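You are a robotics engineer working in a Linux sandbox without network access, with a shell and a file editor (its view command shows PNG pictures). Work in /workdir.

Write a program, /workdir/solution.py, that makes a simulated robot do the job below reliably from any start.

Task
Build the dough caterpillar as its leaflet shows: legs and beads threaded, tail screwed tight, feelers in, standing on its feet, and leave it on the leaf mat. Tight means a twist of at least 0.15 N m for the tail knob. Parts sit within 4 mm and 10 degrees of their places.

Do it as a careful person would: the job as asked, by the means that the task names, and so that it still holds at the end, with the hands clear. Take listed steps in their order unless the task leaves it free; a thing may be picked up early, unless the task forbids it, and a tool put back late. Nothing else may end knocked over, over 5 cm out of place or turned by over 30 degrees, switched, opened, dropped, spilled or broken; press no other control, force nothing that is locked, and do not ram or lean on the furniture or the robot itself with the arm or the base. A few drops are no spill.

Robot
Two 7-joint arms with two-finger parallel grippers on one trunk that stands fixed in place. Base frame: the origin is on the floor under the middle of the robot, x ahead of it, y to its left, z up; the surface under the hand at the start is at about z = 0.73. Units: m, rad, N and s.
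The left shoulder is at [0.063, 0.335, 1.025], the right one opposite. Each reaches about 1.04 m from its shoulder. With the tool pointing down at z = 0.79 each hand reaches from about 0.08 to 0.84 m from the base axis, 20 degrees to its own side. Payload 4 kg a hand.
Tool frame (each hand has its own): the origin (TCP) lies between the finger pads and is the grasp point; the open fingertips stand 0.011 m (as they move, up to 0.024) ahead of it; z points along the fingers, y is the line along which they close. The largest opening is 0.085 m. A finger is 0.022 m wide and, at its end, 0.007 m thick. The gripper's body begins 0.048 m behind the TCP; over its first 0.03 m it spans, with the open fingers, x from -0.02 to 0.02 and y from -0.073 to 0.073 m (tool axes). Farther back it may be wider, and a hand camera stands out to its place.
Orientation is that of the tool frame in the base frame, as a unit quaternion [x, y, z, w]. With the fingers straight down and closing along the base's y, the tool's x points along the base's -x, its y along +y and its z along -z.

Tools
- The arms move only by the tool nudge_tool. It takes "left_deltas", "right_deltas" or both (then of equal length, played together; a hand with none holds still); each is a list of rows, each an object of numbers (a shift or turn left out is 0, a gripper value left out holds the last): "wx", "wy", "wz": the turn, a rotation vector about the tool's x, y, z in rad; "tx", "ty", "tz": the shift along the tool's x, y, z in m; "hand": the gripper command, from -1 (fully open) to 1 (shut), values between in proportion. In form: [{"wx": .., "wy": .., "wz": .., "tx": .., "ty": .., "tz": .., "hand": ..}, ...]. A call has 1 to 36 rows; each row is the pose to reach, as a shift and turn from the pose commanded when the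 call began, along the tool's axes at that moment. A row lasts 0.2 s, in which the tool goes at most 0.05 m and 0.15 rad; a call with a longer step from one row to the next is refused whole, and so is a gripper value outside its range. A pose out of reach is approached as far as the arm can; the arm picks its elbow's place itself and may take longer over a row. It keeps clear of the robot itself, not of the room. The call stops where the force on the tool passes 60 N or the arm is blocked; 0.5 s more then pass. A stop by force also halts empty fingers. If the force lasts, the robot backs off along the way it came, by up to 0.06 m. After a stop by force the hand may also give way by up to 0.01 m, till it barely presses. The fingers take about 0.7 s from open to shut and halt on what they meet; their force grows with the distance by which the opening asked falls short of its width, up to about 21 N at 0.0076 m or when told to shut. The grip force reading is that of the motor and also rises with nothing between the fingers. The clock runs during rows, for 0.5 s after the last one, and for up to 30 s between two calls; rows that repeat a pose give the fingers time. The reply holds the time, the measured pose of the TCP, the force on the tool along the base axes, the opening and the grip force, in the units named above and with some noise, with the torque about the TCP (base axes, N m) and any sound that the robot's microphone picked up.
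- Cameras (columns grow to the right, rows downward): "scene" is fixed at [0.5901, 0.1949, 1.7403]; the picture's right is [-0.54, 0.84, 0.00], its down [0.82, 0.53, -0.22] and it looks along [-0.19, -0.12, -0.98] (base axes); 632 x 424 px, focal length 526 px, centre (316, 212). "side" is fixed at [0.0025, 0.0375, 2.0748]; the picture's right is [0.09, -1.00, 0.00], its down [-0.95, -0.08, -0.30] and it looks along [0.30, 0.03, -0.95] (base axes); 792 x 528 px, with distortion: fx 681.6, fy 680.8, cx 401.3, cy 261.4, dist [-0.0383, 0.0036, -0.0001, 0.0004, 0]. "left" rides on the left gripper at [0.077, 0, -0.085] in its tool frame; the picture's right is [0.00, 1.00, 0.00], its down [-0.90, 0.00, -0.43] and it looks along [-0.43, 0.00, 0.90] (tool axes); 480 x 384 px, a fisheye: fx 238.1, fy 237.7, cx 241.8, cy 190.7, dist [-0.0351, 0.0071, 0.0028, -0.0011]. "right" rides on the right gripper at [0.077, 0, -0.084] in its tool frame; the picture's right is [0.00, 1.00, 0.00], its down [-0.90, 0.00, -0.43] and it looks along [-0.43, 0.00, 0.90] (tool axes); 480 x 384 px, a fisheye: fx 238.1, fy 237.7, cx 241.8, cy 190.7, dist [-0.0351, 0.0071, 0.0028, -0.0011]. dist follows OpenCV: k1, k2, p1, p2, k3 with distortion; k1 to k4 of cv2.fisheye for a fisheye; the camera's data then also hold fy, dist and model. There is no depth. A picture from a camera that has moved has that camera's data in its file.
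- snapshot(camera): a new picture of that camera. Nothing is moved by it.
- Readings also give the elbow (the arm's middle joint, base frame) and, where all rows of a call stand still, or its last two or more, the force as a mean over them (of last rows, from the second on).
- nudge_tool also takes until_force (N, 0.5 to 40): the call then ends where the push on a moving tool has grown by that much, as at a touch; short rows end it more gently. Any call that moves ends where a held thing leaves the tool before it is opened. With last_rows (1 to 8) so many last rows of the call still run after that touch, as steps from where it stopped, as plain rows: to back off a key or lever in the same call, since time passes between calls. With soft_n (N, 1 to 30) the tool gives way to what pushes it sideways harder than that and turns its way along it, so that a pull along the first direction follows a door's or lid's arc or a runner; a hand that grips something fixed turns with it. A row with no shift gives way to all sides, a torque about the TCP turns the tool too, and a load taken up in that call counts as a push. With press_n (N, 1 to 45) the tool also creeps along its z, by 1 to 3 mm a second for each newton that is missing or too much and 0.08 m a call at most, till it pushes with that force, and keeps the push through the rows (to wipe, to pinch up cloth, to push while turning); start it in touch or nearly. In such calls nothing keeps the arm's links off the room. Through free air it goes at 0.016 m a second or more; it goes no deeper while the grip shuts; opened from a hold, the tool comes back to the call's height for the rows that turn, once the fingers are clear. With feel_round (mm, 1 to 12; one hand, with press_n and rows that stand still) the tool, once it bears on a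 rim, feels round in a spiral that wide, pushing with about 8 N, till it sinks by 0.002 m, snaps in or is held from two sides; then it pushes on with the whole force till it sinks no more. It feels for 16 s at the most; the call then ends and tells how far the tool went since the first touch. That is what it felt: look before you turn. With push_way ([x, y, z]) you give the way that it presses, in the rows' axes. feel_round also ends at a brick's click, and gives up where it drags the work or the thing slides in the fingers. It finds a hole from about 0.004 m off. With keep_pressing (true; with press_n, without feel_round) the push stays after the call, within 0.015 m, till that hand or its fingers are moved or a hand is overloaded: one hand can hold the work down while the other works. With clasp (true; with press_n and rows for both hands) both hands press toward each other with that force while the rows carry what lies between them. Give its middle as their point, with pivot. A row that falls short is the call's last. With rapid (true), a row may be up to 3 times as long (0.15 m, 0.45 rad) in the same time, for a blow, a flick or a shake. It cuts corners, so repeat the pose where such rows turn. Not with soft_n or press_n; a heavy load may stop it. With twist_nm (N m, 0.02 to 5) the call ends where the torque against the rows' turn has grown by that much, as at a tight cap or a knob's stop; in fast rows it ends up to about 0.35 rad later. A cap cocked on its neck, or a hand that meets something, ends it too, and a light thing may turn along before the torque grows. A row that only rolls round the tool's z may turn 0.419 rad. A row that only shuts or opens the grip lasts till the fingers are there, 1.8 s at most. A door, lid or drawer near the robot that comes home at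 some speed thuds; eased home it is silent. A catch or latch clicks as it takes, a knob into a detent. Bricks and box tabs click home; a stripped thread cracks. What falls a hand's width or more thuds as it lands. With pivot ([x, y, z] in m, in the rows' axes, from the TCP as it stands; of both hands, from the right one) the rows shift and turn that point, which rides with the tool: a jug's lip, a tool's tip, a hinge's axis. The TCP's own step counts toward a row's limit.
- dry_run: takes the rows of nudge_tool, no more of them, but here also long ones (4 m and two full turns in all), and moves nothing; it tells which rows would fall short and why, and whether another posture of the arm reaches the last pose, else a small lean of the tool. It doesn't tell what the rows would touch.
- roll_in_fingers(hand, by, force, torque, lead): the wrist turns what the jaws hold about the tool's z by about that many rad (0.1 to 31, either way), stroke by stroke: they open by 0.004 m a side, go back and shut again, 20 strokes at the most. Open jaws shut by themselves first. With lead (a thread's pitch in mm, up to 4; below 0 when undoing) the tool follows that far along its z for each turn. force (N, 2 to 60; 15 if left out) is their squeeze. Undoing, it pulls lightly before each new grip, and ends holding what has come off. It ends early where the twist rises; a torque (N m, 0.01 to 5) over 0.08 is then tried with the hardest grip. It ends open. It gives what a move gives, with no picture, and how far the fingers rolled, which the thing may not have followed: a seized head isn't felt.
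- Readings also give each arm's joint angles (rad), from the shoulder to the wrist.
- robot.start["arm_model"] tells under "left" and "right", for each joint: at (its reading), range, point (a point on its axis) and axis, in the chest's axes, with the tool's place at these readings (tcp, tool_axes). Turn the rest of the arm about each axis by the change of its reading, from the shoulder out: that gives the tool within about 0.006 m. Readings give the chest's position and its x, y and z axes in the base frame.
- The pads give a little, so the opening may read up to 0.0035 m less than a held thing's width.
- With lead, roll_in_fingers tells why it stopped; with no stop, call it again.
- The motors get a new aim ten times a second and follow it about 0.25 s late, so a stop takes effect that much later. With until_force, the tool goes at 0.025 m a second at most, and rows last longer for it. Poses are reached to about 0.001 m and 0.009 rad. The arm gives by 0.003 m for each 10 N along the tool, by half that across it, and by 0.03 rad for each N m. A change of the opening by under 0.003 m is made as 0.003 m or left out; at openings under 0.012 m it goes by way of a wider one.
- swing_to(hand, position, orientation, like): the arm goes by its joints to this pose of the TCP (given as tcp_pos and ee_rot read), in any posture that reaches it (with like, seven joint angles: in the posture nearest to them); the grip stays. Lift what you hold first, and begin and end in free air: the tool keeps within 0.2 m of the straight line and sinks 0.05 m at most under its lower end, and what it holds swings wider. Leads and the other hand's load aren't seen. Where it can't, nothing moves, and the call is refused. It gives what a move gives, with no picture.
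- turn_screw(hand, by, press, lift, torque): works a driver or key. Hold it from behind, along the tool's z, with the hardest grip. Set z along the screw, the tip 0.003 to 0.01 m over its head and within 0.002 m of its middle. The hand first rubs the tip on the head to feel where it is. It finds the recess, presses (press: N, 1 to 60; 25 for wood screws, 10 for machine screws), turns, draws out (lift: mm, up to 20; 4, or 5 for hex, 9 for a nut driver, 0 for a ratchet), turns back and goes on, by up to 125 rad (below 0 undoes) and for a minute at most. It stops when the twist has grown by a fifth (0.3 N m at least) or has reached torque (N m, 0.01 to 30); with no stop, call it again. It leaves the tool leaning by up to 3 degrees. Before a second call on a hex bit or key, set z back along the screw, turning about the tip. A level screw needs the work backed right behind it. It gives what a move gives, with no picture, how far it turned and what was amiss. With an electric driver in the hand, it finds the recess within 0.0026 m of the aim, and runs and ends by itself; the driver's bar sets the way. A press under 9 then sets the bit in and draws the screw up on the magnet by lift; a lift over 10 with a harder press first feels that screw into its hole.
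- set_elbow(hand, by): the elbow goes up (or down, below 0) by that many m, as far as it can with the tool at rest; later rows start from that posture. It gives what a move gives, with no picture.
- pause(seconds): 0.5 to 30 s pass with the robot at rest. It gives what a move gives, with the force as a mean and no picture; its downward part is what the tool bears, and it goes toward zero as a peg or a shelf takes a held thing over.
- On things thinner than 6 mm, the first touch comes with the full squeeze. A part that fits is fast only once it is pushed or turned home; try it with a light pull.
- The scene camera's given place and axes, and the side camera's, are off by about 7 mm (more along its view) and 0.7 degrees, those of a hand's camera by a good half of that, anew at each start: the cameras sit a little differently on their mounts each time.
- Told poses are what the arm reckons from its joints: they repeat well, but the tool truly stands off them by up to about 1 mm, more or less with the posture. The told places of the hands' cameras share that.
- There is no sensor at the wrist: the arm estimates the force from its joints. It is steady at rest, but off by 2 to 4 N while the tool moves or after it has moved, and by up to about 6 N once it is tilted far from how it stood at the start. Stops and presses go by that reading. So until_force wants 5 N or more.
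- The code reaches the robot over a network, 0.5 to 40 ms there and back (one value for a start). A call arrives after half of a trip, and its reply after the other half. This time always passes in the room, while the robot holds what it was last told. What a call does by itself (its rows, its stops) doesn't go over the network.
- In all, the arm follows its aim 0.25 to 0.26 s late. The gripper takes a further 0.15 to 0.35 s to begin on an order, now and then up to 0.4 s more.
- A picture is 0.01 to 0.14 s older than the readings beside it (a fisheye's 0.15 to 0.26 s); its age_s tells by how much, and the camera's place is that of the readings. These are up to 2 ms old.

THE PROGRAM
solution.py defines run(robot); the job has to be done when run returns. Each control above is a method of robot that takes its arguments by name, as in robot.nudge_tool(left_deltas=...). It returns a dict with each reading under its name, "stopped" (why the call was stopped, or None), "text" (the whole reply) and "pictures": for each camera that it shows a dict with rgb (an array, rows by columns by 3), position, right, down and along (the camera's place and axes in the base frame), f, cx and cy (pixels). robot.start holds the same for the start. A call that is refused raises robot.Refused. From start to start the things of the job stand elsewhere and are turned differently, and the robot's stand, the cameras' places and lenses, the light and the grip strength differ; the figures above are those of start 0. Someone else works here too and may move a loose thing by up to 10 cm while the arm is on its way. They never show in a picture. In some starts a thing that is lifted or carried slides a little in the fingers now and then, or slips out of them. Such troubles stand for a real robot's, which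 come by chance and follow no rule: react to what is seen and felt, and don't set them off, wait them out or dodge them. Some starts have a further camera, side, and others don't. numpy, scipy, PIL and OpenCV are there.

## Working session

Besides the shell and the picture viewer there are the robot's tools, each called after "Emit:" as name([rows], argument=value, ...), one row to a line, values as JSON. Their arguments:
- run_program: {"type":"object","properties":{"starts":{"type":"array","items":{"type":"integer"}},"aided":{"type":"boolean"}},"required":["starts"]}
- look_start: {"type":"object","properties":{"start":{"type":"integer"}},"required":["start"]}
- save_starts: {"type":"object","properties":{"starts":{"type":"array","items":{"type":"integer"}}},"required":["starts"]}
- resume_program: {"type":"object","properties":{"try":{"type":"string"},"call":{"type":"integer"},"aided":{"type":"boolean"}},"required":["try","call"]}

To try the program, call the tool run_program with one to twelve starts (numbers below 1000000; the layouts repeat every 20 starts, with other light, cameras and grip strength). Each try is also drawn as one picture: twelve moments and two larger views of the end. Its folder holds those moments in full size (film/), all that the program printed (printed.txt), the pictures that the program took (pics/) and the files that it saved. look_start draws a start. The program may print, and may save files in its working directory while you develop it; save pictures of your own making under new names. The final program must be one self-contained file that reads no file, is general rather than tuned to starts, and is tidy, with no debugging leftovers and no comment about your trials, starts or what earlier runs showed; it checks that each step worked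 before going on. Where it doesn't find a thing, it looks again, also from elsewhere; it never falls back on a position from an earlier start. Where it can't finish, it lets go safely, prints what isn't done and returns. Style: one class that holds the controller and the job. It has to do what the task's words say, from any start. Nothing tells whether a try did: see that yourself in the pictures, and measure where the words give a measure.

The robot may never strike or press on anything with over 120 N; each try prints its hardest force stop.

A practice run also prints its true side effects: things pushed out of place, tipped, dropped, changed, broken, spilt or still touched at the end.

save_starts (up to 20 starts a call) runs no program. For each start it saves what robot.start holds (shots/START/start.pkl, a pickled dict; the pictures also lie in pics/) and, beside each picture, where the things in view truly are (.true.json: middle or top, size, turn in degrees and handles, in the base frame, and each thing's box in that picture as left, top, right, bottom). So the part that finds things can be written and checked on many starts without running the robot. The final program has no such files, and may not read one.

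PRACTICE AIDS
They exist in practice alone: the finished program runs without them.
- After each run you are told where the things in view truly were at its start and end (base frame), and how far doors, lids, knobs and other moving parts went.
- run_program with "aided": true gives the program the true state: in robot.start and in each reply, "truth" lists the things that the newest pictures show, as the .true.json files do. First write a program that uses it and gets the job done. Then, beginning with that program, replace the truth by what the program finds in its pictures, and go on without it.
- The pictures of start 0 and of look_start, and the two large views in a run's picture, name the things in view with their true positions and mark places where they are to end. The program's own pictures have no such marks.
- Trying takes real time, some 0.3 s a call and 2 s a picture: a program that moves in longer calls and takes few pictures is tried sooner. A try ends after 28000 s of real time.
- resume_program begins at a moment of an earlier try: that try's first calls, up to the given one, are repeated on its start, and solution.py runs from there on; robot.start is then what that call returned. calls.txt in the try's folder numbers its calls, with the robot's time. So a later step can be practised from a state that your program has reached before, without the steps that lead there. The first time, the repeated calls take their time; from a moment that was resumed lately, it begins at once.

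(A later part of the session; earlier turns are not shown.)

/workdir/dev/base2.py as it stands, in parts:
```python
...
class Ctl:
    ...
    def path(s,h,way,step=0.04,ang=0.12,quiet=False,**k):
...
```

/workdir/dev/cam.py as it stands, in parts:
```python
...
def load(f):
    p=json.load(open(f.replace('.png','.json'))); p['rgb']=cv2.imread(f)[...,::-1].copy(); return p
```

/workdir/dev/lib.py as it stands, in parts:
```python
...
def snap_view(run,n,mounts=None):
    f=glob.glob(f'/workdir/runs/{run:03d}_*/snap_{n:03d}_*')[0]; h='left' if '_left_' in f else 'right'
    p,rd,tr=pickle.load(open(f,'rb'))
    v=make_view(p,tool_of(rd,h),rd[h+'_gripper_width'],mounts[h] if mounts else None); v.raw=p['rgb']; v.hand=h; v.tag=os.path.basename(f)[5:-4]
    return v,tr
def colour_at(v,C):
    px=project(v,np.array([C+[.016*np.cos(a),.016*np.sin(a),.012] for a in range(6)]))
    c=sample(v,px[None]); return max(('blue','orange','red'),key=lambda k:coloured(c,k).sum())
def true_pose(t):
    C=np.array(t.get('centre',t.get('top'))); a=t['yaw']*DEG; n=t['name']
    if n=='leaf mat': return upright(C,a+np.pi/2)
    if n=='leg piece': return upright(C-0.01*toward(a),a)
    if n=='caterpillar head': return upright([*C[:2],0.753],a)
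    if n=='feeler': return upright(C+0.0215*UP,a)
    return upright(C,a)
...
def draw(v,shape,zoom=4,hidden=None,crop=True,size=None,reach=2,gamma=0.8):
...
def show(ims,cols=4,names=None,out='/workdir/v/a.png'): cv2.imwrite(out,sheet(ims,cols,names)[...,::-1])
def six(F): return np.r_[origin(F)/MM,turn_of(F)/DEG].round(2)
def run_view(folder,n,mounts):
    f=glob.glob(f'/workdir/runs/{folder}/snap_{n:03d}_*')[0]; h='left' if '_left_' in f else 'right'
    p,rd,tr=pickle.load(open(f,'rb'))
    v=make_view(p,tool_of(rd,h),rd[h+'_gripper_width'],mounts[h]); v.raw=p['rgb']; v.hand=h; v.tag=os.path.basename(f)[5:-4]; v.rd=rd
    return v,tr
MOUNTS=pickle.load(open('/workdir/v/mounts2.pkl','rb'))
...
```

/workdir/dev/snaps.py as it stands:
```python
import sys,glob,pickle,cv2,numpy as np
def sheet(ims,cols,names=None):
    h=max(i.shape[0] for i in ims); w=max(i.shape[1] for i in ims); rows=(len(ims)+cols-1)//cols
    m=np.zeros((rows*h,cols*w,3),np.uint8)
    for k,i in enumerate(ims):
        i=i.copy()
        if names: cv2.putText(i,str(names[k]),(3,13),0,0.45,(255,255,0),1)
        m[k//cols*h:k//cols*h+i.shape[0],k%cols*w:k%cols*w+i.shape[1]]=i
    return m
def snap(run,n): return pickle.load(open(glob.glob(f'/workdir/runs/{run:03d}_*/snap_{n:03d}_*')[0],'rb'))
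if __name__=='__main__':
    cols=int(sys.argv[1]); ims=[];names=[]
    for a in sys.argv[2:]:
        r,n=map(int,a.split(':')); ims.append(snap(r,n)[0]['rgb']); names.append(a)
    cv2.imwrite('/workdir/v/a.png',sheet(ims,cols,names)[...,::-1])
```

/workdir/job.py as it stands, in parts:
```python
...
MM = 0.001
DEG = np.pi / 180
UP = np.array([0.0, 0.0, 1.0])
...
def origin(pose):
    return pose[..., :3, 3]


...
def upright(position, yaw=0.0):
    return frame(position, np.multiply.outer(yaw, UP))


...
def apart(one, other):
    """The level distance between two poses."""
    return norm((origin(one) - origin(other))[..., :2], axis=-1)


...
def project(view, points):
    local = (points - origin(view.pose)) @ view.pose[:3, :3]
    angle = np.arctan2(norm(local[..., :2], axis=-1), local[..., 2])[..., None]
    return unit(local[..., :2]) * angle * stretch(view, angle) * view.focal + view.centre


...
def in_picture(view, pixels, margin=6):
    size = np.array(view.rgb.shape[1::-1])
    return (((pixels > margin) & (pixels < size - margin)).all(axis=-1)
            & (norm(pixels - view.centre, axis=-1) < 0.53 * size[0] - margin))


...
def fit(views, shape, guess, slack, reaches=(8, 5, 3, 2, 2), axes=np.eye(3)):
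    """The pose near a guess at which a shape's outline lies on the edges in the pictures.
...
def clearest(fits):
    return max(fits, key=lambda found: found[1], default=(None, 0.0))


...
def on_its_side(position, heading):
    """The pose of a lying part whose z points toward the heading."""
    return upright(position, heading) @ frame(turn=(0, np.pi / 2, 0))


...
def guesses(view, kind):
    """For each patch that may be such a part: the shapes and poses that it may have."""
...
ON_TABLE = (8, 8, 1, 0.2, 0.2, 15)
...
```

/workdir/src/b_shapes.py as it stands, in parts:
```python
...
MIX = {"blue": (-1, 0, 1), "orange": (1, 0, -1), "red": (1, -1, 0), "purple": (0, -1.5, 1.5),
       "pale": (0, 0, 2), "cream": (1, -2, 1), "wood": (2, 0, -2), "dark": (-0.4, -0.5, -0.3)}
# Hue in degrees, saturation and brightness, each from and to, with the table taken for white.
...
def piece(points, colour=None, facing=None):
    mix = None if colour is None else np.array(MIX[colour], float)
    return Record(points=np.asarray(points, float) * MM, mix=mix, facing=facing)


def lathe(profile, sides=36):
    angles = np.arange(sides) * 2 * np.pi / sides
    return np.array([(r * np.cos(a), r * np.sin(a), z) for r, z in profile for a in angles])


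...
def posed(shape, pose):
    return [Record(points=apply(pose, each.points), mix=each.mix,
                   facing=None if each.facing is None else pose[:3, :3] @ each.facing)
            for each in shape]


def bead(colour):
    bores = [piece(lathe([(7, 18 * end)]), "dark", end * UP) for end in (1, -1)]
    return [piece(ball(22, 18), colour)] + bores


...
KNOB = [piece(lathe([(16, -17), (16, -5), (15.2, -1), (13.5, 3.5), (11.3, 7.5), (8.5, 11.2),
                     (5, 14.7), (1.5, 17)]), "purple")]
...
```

```bash
cd /workdir && python3 - <<'EOF'
s=open('src/b_shapes.py').read()
s=s.replace('''    mix = None if colour is None else np.array(MIX[colour], float)
''','''    mix = None if colour is None else np.array(MIX[colour], float)
''')
s=s.replace('''    bores = [piece(lathe([(7, 18 * end)]), "dark", end * UP) for end in (1, -1)]''','''    bores = [piece(lathe([(7, 18 * end)]), f"dark {colour}", end * UP) for end in (1, -1)]''')
s=s.replace('''"dark": (-0.4, -0.5, -0.3)}''','''"dark": (-0.4, -0.5, -0.3),
       "dark blue": (0, -0.5, -1), "dark orange": (-1, -0.3, 0), "dark red": (-1.2, 0, 0)}''')
open('src/b_shapes.py','w').write(s)
EOF
cat > /tmp/t3.py <<'EOF'
exec(open('dev/lib.py').read())
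for run in range(2,19):
    for f in sorted(glob.glob(f'runs/{run:03d}_*/snap_*')):
        try: p,rd,tr=pickle.load(open(f,'rb'))
        except Exception as e: continue
        if tr and ('_left_' in f or '_right_' in f):
            L=[(t['name'],t['centre'],t['tilt']) for t in tr if t.get('tilt',0)>60 and t['centre'][2]<0.756 and t['name']!='leg piece']
            if L: print(f[5:],rd['left_tcp_pos' if '_left_' in f else 'right_tcp_pos'],L)
EOF
python3 /tmp/t3.py | awk '{print}' | cut -c1-200 | head -40
cat > /tmp/t4.py <<'EOF'
exec(open('dev/lib.py').read())
ims=[]
for r,n in [(10,-2),(10,-1),(11,0),(11,1)]:
    fs=sorted(glob.glob(f'runs/{r:03d}_*/snap_*')); n=int(os.path.basename(fs[n])[5:8])
    v,tr=snap_view(r,n,MOUNTS[0]); T=true_pose([t for t in tr if t['name']=='tail knob'][0])
    p,sc=fit([v],KNOB,T,(1,1,1,.2,.2,1)); print(v.tag,sc,six(inv(T)@p)); ims.append(draw(v,posed(KNOB,p),size=380))
show(ims,4)
EOF
python3 /tmp/t4.py
```

```text
004_start0/snap_006_right_over.pkl [0.5235, -0.0047, 1.0341] [('dough bead', [0.275, -0.252, 0.013], 90)]
004_start0/snap_007_right_on.pkl [0.5238, -0.0045, 1.0305] [('dough bead', [0.275, -0.252, 0.013], 90)]
004_start0/snap_008_right_over.pkl [0.5239, -0.0048, 1.0425] [('dough bead', [0.275, -0.252, 0.013], 90)]
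004_start0/snap_009_right_on.pkl [0.5233, -0.0053, 1.0376] [('dough bead', [0.275, -0.252, 0.013], 90)]
004_start0/snap_010_left_over.pkl [0.5082, 0.0095, 1.0439] [('caterpillar head', [0.464, -0.158, 0.747], 96), ('dough bead', [0.365, -0.648, 0.746], 90), ('dough bead', [0.319, -0.766, 0.746], 90)]
004_start0/snap_011_left_on.pkl [0.524, -0.0045, 0.9567] [('caterpillar head', [0.464, -0.158, 0.747], 96), ('dough bead', [0.365, -0.648, 0.746], 90), ('dough bead', [0.319, -0.766, 0.746], 90)]
008_start0/snap_020_right_after.pkl [0.3983, 0.018, 0.8756] [('dough bead', [0.413, -0.036, 0.752], 80)]
008_start0/snap_021_right_above.pkl [0.3313, -0.1888, 0.8063] [('dough bead', [0.413, -0.036, 0.752], 80)]
008_start0/snap_022_right_pre.pkl [0.3312, -0.1898, 0.8021] [('dough bead', [0.413, -0.036, 0.752], 80)]
008_start0/snap_023_right_held.pkl [0.331, -0.1912, 0.802] [('dough bead', [0.413, -0.036, 0.752], 80)]
008_start0/snap_024_right_over.pkl [0.5145, -0.0036, 1.029] [('dough bead', [0.413, -0.036, 0.752], 80)]
008_start0/snap_025_right_on.pkl [0.5151, -0.0039, 0.9858] [('dough bead', [0.413, -0.036, 0.752], 80)]
008_start0/snap_026_right_low.pkl [0.5154, -0.0039, 0.9538] [('dough bead', [0.413, -0.036, 0.752], 80)]
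008_start0/snap_027_right_after.pkl [0.3947, -0.0543, 1.0408] [('dough bead', [0.413, -0.036, 0.752], 80)]
008_start0/snap_028_right_above.pkl [0.3791, -0.1193, 0.8003] [('dough bead', [0.413, -0.036, 0.752], 80)]
008_start0/snap_029_right_pre.pkl [0.3787, -0.1194, 0.7605] [('dough bead', [0.413, -0.036, 0.752], 80)]
008_start0/snap_030_right_held.pkl [0.3785, -0.1195, 0.8208] [('dough bead', [0.413, -0.036, 0.752], 80)]
008_start0/snap_031_right_.pkl [0.4071, -0.0352, 1.0307] [('dough bead', [0.413, -0.036, 0.752], 80)]
008_start0/snap_032_right_above.pkl [0.4123, -0.0368, 0.804] [('dough bead', [0.413, -0.036, 0.752], 80)]
008_start0/snap_033_right_pre.pkl [0.4121, -0.0364, 0.7638] [('dough bead', [0.413, -0.036, 0.752], 80)]
008_start0/snap_034_right_held.pkl [0.4124, -0.0363, 0.8241] [('dough bead', [0.409, -0.036, 0.751], 90)]
008_start0/snap_035_right_over.pkl [0.5241, -0.0049, 1.0324] [('dough bead', [0.409, -0.036, 0.751], 90)]
008_start0/snap_036_right_on.pkl [0.5239, -0.005, 0.9766] [('dough bead', [0.409, -0.036, 0.751], 90)]
008_start0/snap_037_right_low.pkl [0.5239, -0.0052, 0.9514] [('dough bead', [0.409, -0.036, 0.751], 90)]
008_start0/snap_038_right_after.pkl [0.4039, -0.0554, 1.0396] [('dough bead', [0.409, -0.036, 0.751], 90)]
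008_start0/snap_039_left_above.pkl [0.3498, 0.2391, 0.8937] [('dough bead', [0.409, -0.036, 0.751], 90)]
008_start0/snap_040_left_pre.pkl [0.3438, 0.2332, 0.8752] [('dough bead', [0.409, -0.036, 0.751], 90)]
008_start0/snap_041_left_held.pkl [0.3409, 0.2292, 0.8696] [('dough bead', [0.409, -0.036, 0.751], 90)]
008_start0/snap_042_left_over.pkl [0.3413, 0.2282, 0.8708] [('dough bead', [0.409, -0.036, 0.751], 90)]
008_start0/snap_043_left_on.pkl [0.3438, 0.226, 0.8743] [('dough bead', [0.409, -0.036, 0.751], 90)]
008_start0/snap_044_left_low.pkl [0.3449, 0.2252, 0.8751] [('dough bead', [0.409, -0.036, 0.751], 90)]
008_start0/snap_045_left_after.pkl [0.3439, 0.227, 0.9113] [('dough bead', [0.409, -0.036, 0.751], 90)]
008_start0/snap_046_left_above.pkl [0.383, 0.3165, 0.7947] [('dough bead', [0.409, -0.036, 0.751], 90)]
008_start0/snap_047_left_pre.pkl [0.3829, 0.3169, 0.7601] [('dough bead', [0.409, -0.036, 0.751], 90)]
008_start0/snap_048_left_held.pkl [0.383, 0.3169, 0.7884] [('dough bead', [0.409, -0.036, 0.751], 90)]
008_start0/snap_049_left_over.pkl [0.3836, 0.3098, 0.7955] [('dough bead', [0.409, -0.036, 0.751], 90)]
008_start0/snap_050_left_on.pkl [0.3845, 0.3024, 0.8029] [('dough bead', [0.409, -0.036, 0.751], 90)]
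008_start0/snap_051_left_low.pkl [0.3845, 0.3, 0.8051] [('dough bead', [0.409, -0.036, 0.751], 90)]
008_start0/snap_052_left_after.pkl [0.3835, 0.3017, 0.9223] [('dough bead', [0.409, -0.036, 0.751], 90)]
008_start0/snap_053_left_above.pkl [0.434, 0.2867, 0.8396] [('dough bead', [0.409, -0.036, 0.751], 90)]
001_right_knobhigh 0.7839866533795612 [ 0.55 -1.29  0.35 -0.01 -0.   -0.  ]
002_right_knob 0.7010818826322075 [ 0.23 -1.64  0.73 -0.01 -0.    0.01]
000_right_knobpre 0.4825316006116781 [ 0.45 -1.61  0.53 -0.01 -0.    0.01]
001_right_knobheld 0.43787549564771444 [ 1.25 -1.22  0.1  -0.02 -0.01  0.02]
```

View /workdir/v/a.png

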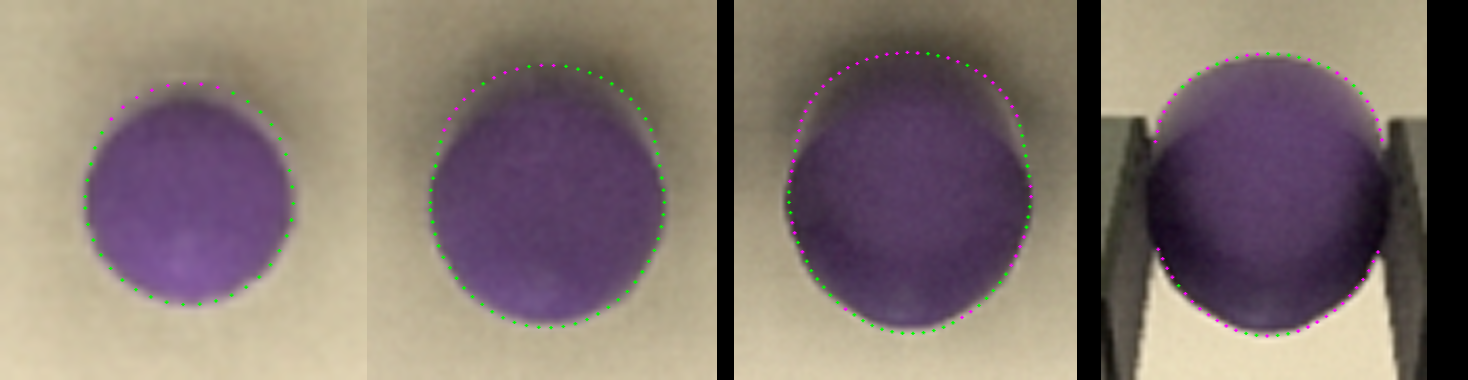

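```bash
cd /workdir && cat > /tmp/t5.py <<'EOF'
exec(open('dev/lib.py').read())
from scipy.optimize import least_squares
D=[]
for r in (9,10,11,12,17,18):
    for f in sorted(glob.glob(f'runs/{r:03d}_*/snap_*')):
        if '_left_' not in f and '_right_' not in f: continue
        n=int(os.path.basename(f)[5:8]); v,tr=snap_view(r,n,MOUNTS[0])
        K=[t for t in tr if t['name']=='tail knob']
        if not K: continue
        K=K[0]; C=np.array(K['centre']); d=norm(C-origin(v.pose))
        if d>0.32 or not in_picture(v,project(v,C),30): continue
        el=np.arcsin((origin(v.pose)-C)[2]/d)/DEG
        if K['tilt']<3: T=upright(C)
        elif r>=17 and K['tilt']>85: T=on_its_side(C,-np.pi/2)
        else: continue
        if C[2]>0.9: continue
        D.append((v,T,r,n)); print(r,n,v.tag,round(d,2),round(el),K['tilt'])
ims=[draw(v,posed(KNOB,T),size=240) for v,T,r,n in D[:24]]
show(ims,6,[f'{r}:{n}' for v,T,r,n in D])
EOF
python3 /tmp/t5.py | wc -l
```

```text
21
```

View /workdir/v/a.png

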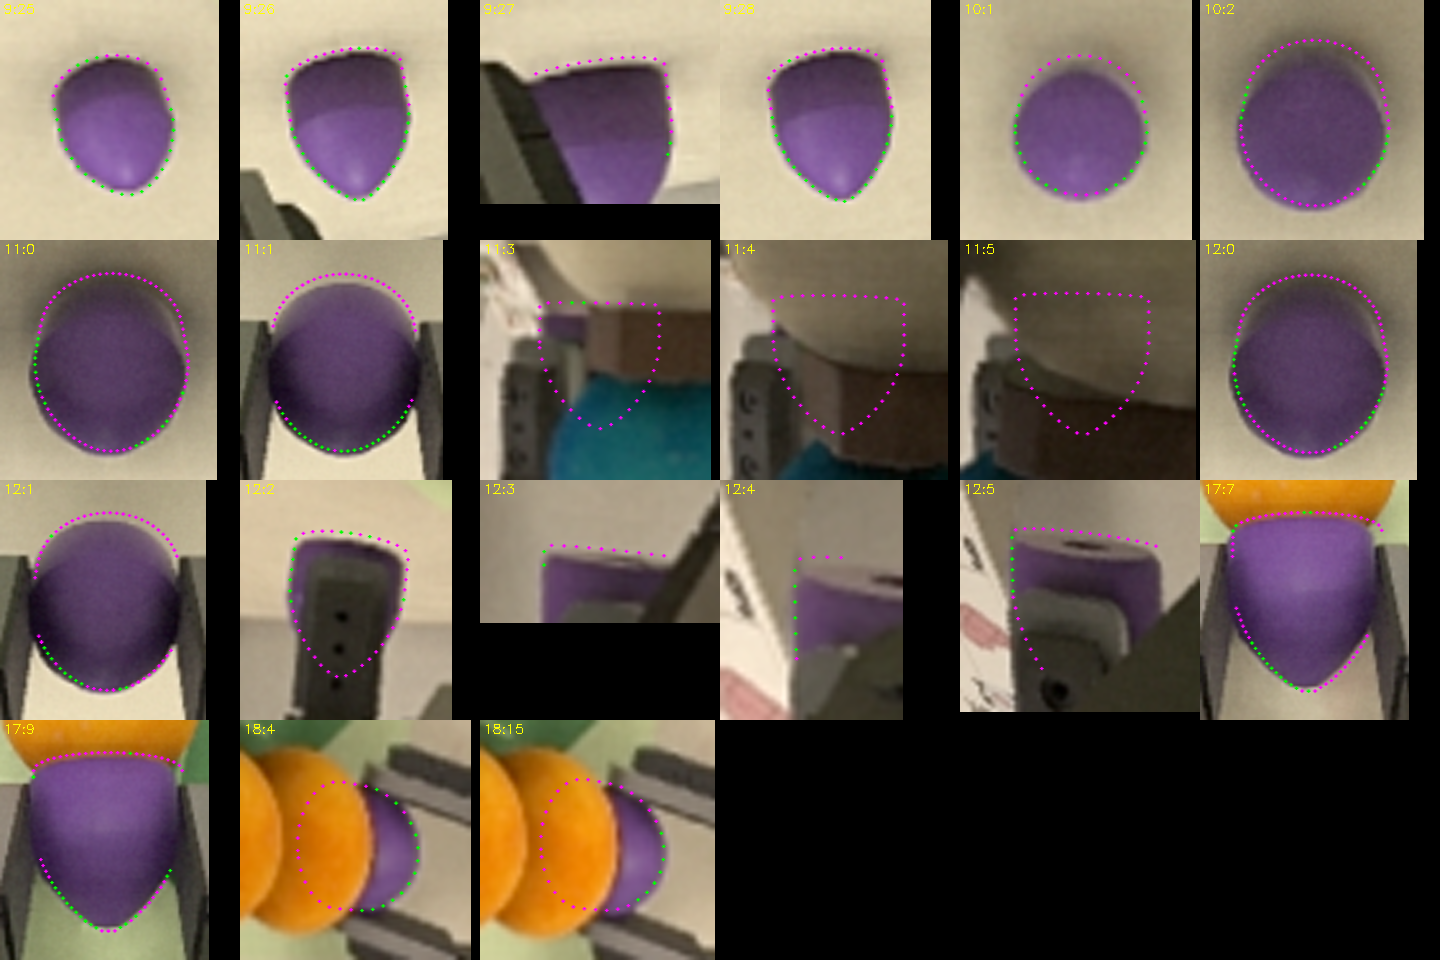

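```bash
cd /workdir && cat > /tmp/t5.py <<'EOF'
exec(open('dev/lib.py').read())
from scipy.optimize import minimize
D=[]
for r,n in [(9,25),(9,26),(10,1),(10,2),(11,0),(11,1),(12,0),(12,1),(17,7),(17,9),(12,6),(12,7)]:
    v,tr=snap_view(r,n,MOUNTS[0]); K=[t for t in tr if t['name']=='tail knob'][0]; C=np.array(K['centre'])
    D.append((v,upright(C) if r<17 else on_its_side(C,-np.pi/2),r,n))
def shape(p): return [piece(lathe([(p[0],-17),(p[1],p[2]),(p[3],3),(p[4],8),(p[5],13),(p[6],p[7])]),'purple')]
def cost(p): return -np.mean([fit([v],shape(p),T,(1,1,.5,.5,.5,1),(4,3,2))[1] for v,T,r,n in D])
p=np.array([15,16,-3,14,11,6.5,1.5,17.]); best=cost(p); print(best)
for step in (1,.5,.25):
    for rep in range(3):
        for i in range(8):
            for d in (step,-step):
                q=p.copy(); q[i]+=d; c=cost(q)
                if c<best: best,p=c,q
    print(best,p)
ims=[]
for v,T,r,n in D:
    P,sc=fit([v],shape(p),T,(1,1,.5,.5,.5,1),(4,3,2)); print(r,n,round(sc,2),(origin(P)-origin(T))/MM); ims.append(draw(v,posed(shape(p),P),size=240))
show(ims,6,[f'{r}:{n}' for v,T,r,n in D])
EOF
python3 /tmp/t5.py
```

```text
-0.6419866128328362
-0.6802153714369186 [15.  16.  -3.  14.  10.   6.5  1.5 16. ]
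-0.6816098173661245 [15.  16.  -3.5 14.  10.   6.5  1.  16. ]
-0.6830397949507586 [15.   16.   -3.5  14.   10.    6.75  1.5  16.  ]
9 25 0.82 [ 0.6225 -0.5649  0.1744]
9 26 0.74 [ 0.9189 -0.6939  0.676 ]
10 1 0.8 [-0.6936 -0.6337  0.0672]
10 2 0.74 [-1.2623 -0.7498  0.2515]
11 0 0.43 [-0.8631 -1.0176  0.2851]
11 1 0.65 [-0.364  -0.8437  0.0174]
12 0 0.43 [-0.7313 -1.3907  0.3553]
12 1 0.54 [-0.8536 -0.1729 -0.0277]
17 7 0.85 [-0.9985 -0.0848 -0.1151]
17 9 0.89 [-0.5214 -0.3523 -0.0144]
12 6 0.64 [-1.0113 -0.5761 -0.0391]
12 7 0.67 [-0.4791 -0.0093 -0.006 ]
```

View /workdir/v/a.png

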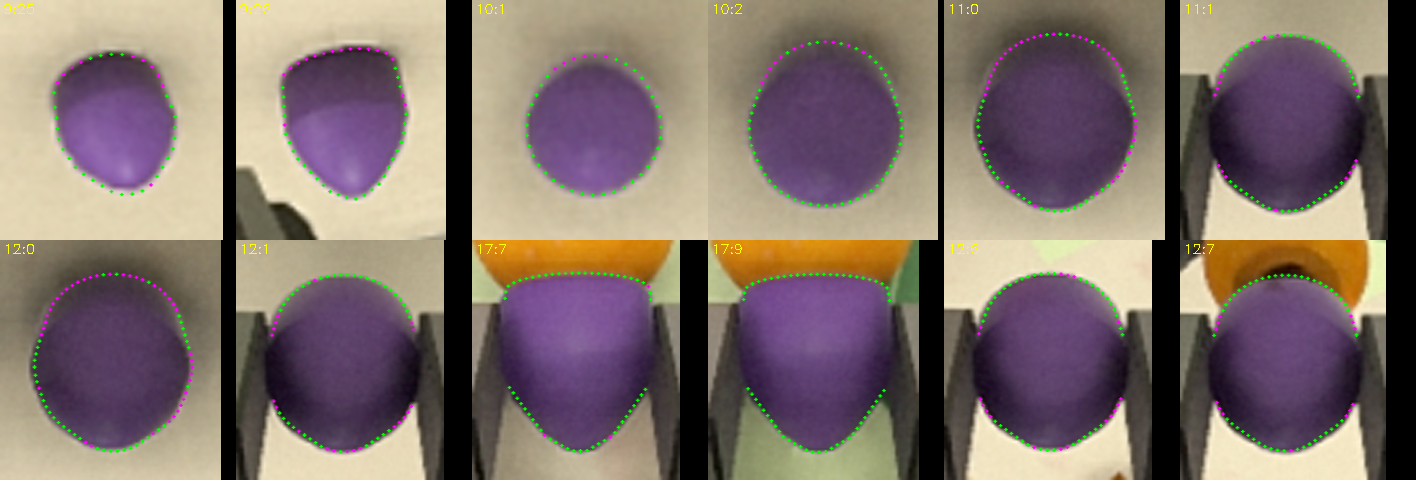

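```bash
cd /workdir && python3 - <<'EOF'
s=open('src/b_shapes.py').read()
a=s.index('KNOB = '); b=s.index('STICK = ')
s=s[:a]+'''KNOB = [piece(lathe([(15, -17), (16, -3.5), (14, 3), (10, 8), (6.7, 13), (1.5, 16)]), "purple")]
'''+s[b:]
open('src/b_shapes.py','w').write(s)
EOF
cat > /tmp/t5.py <<'EOF'
exec(open('dev/lib.py').read())
D=[]
for r,n in [(9,25),(9,26),(10,1),(10,2),(11,0),(11,1),(12,0),(12,1),(17,7),(17,9),(12,6),(12,7)]:
    v,tr=snap_view(r,n,MOUNTS[0]); K=[t for t in tr if t['name']=='tail knob'][0]; C=np.array(K['centre'])
    D.append((v,upright(C) if r<17 else on_its_side(C,-np.pi/2),r,n))
for mix in [(0,-1.5,1.5),(0,-2,1.5),(0,-2,1.2),(0,-2.5,2),(0,-1.5,.5),(0,-3,2.5)]:
    KNOB[0].mix=np.array(mix)
    R=[fit([v],KNOB,T,(1,1,.5,.5,.5,1),(4,3,2)) for v,T,r,n in D]
    print(mix,np.round([s for _,s in R],2),np.round(np.mean([(origin(P)-origin(d[1]))/MM for (P,_),d in zip(R,D)],0),2))
KNOB[0].mix=np.array((0,-2,1.5))
# standing against lying
def both(v,kind,C):
    for options in guesses(v,kind):
        if apart(options[0][1],upright(C))<0.02:
            fits=[fit([v],sh,g,ON_TABLE,(6,3,2)) for sh,g in options]; p,s=clearest(fits[1:])
            return round(fits[0][1],2),round(s,2),round(np.arctan2(p[1,2],p[0,2])/DEG),round(norm(C-origin(v.pose)),2)
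for s in (1,2,3,4):
    for n in (0,1):
        v,tr=run_view(f'019_start{s}',n,MOUNTS[s])
        for t in tr:
            if t['name'] in('dough bead','tail knob','flower') and norm(t['centre']-origin(v.pose))<0.56:
                k='knob' if t['name']=='tail knob' else colour_at(v,np.array(t['centre'])); print(t['name'][:4],k,both(v,k,np.array(t['centre'])),end='; ')
        print()
for r,n in [(8,20),(8,27),(8,28),(8,31),(8,32),(8,38),(8,35),(10,1),(10,2)]+[(11,n) for n in range(9,14)]:
    try: v,tr=snap_view(r,n,MOUNTS[0])
    except Exception: continue
    for t in tr:
        if t['name'] in('dough bead','tail knob') and (t['tilt']>60 or r==10) and t['centre'][2]<0.756:
            k='knob' if t['name']=='tail knob' else colour_at(v,np.array(t['centre'])); print(r,n,k,t['tilt'],t['yaw'],both(v,k,np.array(t['centre'])))
EOF
python3 /tmp/t5.py
```

```text
(0, -1.5, 1.5) [0.8  0.73 0.8  0.74 0.42 0.66 0.44 0.54 0.85 0.89 0.65 0.66] [-0.52 -0.59  0.14]
(0, -2, 1.5) [0.98 0.95 0.79 0.75 0.68 0.83 0.68 0.81 0.86 0.88 0.81 0.79] [-0.78 -0.54  0.21]
(0, -2, 1.2) [0.97 0.95 0.79 0.72 0.66 0.81 0.66 0.82 0.84 0.87 0.81 0.7 ] [-0.79 -0.55  0.22]
(0, -2.5, 2) [0.98 0.94 0.81 0.81 0.75 0.82 0.75 0.81 0.87 0.89 0.81 0.78] [-0.76 -0.54  0.21]
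(0, -1.5, 0.5) [0.97 0.95 0.79 0.68 0.61 0.8  0.61 0.81 0.82 0.83 0.81 0.51] [-0.79 -0.59  0.22]
(0, -3, 2.5) [0.97 0.94 0.81 0.84 0.8  0.83 0.79 0.81 0.87 0.89 0.81 0.77] [-0.74 -0.55  0.21]
doug orange (np.float64(0.96), np.float64(0.96), 152, np.float64(0.43)); doug blue (np.float64(0.93), np.float64(0.94), 119, np.float64(0.49)); 
doug blue (np.float64(0.83), np.float64(0.91), 1, np.float64(0.54)); doug red (np.float64(0.9), np.float64(0.97), 61, np.float64(0.5)); doug orange (np.float64(0.95), np.float64(0.98), 150, np.float64(0.46)); tail knob (np.float64(0.96), np.float64(0.65), 63, np.float64(0.44)); flow blue (np.float64(0.48), np.float64(0.64), 150, np.float64(0.45)); 
doug orange (np.float64(0.96), np.float64(0.82), 151, np.float64(0.42)); doug blue (np.float64(0.93), np.float64(0.93), 123, np.float64(0.5)); 
doug blue (np.float64(0.92), np.float64(0.95), -4, np.float64(0.53)); doug red (np.float64(0.96), np.float64(0.98), 90, np.float64(0.47)); doug orange (np.float64(0.98), np.float64(0.88), 89, np.float64(0.43)); tail knob (np.float64(0.97), np.float64(0.68), -149, np.float64(0.46)); flow blue (np.float64(0.44), np.float64(0.62), 93, np.float64(0.45)); 
doug orange (np.float64(0.98), np.float64(0.92), 31, np.float64(0.43)); doug blue (np.float64(0.86), np.float64(0.92), -3, np.float64(0.48)); 
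doug blue (np.float64(0.89), np.float64(0.93), -3, np.float64(0.52)); doug red (np.float64(0.92), np.float64(0.94), 1, np.float64(0.5)); doug orange (np.float64(0.97), np.float64(0.85), 60, np.float64(0.42)); tail knob (np.float64(0.96), np.float64(0.62), -3, np.float64(0.44)); flow blue (np.float64(0.5), np.float64(0.7), 153, np.float64(0.45)); 
doug orange (np.float64(0.95), np.float64(0.94), 92, np.float64(0.43)); doug blue (np.float64(0.95), np.float64(0.95), 1, np.float64(0.49)); 
doug blue (np.float64(0.94), np.float64(0.96), -6, np.float64(0.52)); doug red (np.float64(0.9), np.float64(0.94), 60, np.float64(0.53)); doug orange (np.float64(0.98), np.float64(0.83), 63, np.float64(0.42)); tail knob (np.float64(0.96), np.float64(0.63), -121, np.float64(0.44)); flow blue (np.float64(0.48), np.float64(0.63), 153, np.float64(0.45)); 
8 20 orange 80 -124.0 (np.float64(0.75), np.float64(0.93), 17, np.float64(0.21))
8 27 orange 80 -124.0 (np.float64(0.52), np.float64(0.87), 0, np.float64(0.38))
8 28 orange 80 -124.0 (np.float64(0.62), np.float64(0.83), 2, np.float64(0.14))
8 31 orange 80 -124.0 (np.float64(0.59), np.float64(0.92), 1, np.float64(0.37))
8 32 orange 80 -124.0 (np.float64(0.5), np.float64(0.75), -5, np.float64(0.16))
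8 38 orange 90 -90.0 (np.float64(0.52), np.float64(0.97), 0, np.float64(0.38))
8 35 orange 90 -90.0 (np.float64(0.71), np.float64(0.97), -1, np.float64(0.4))
10 1 knob 0 -69.0 (np.float64(0.83), np.float64(0.52), -151, np.float64(0.24))
10 2 knob 0 -69.0 (np.float64(0.76), np.float64(0.45), -65, np.float64(0.16))
11 9 knob 90 92.0 (np.float64(0.64), np.float64(0.95), -178, np.float64(0.36))
11 10 knob 90 92.0 (np.float64(0.62), np.float64(0.96), -176, np.float64(0.36))
11 11 knob 90 92.0 (np.float64(0.63), np.float64(0.95), -175, np.float64(0.36))
11 12 knob 90 92.0 (np.float64(0.63), np.float64(0.96), -178, np.float64(0.36))
```

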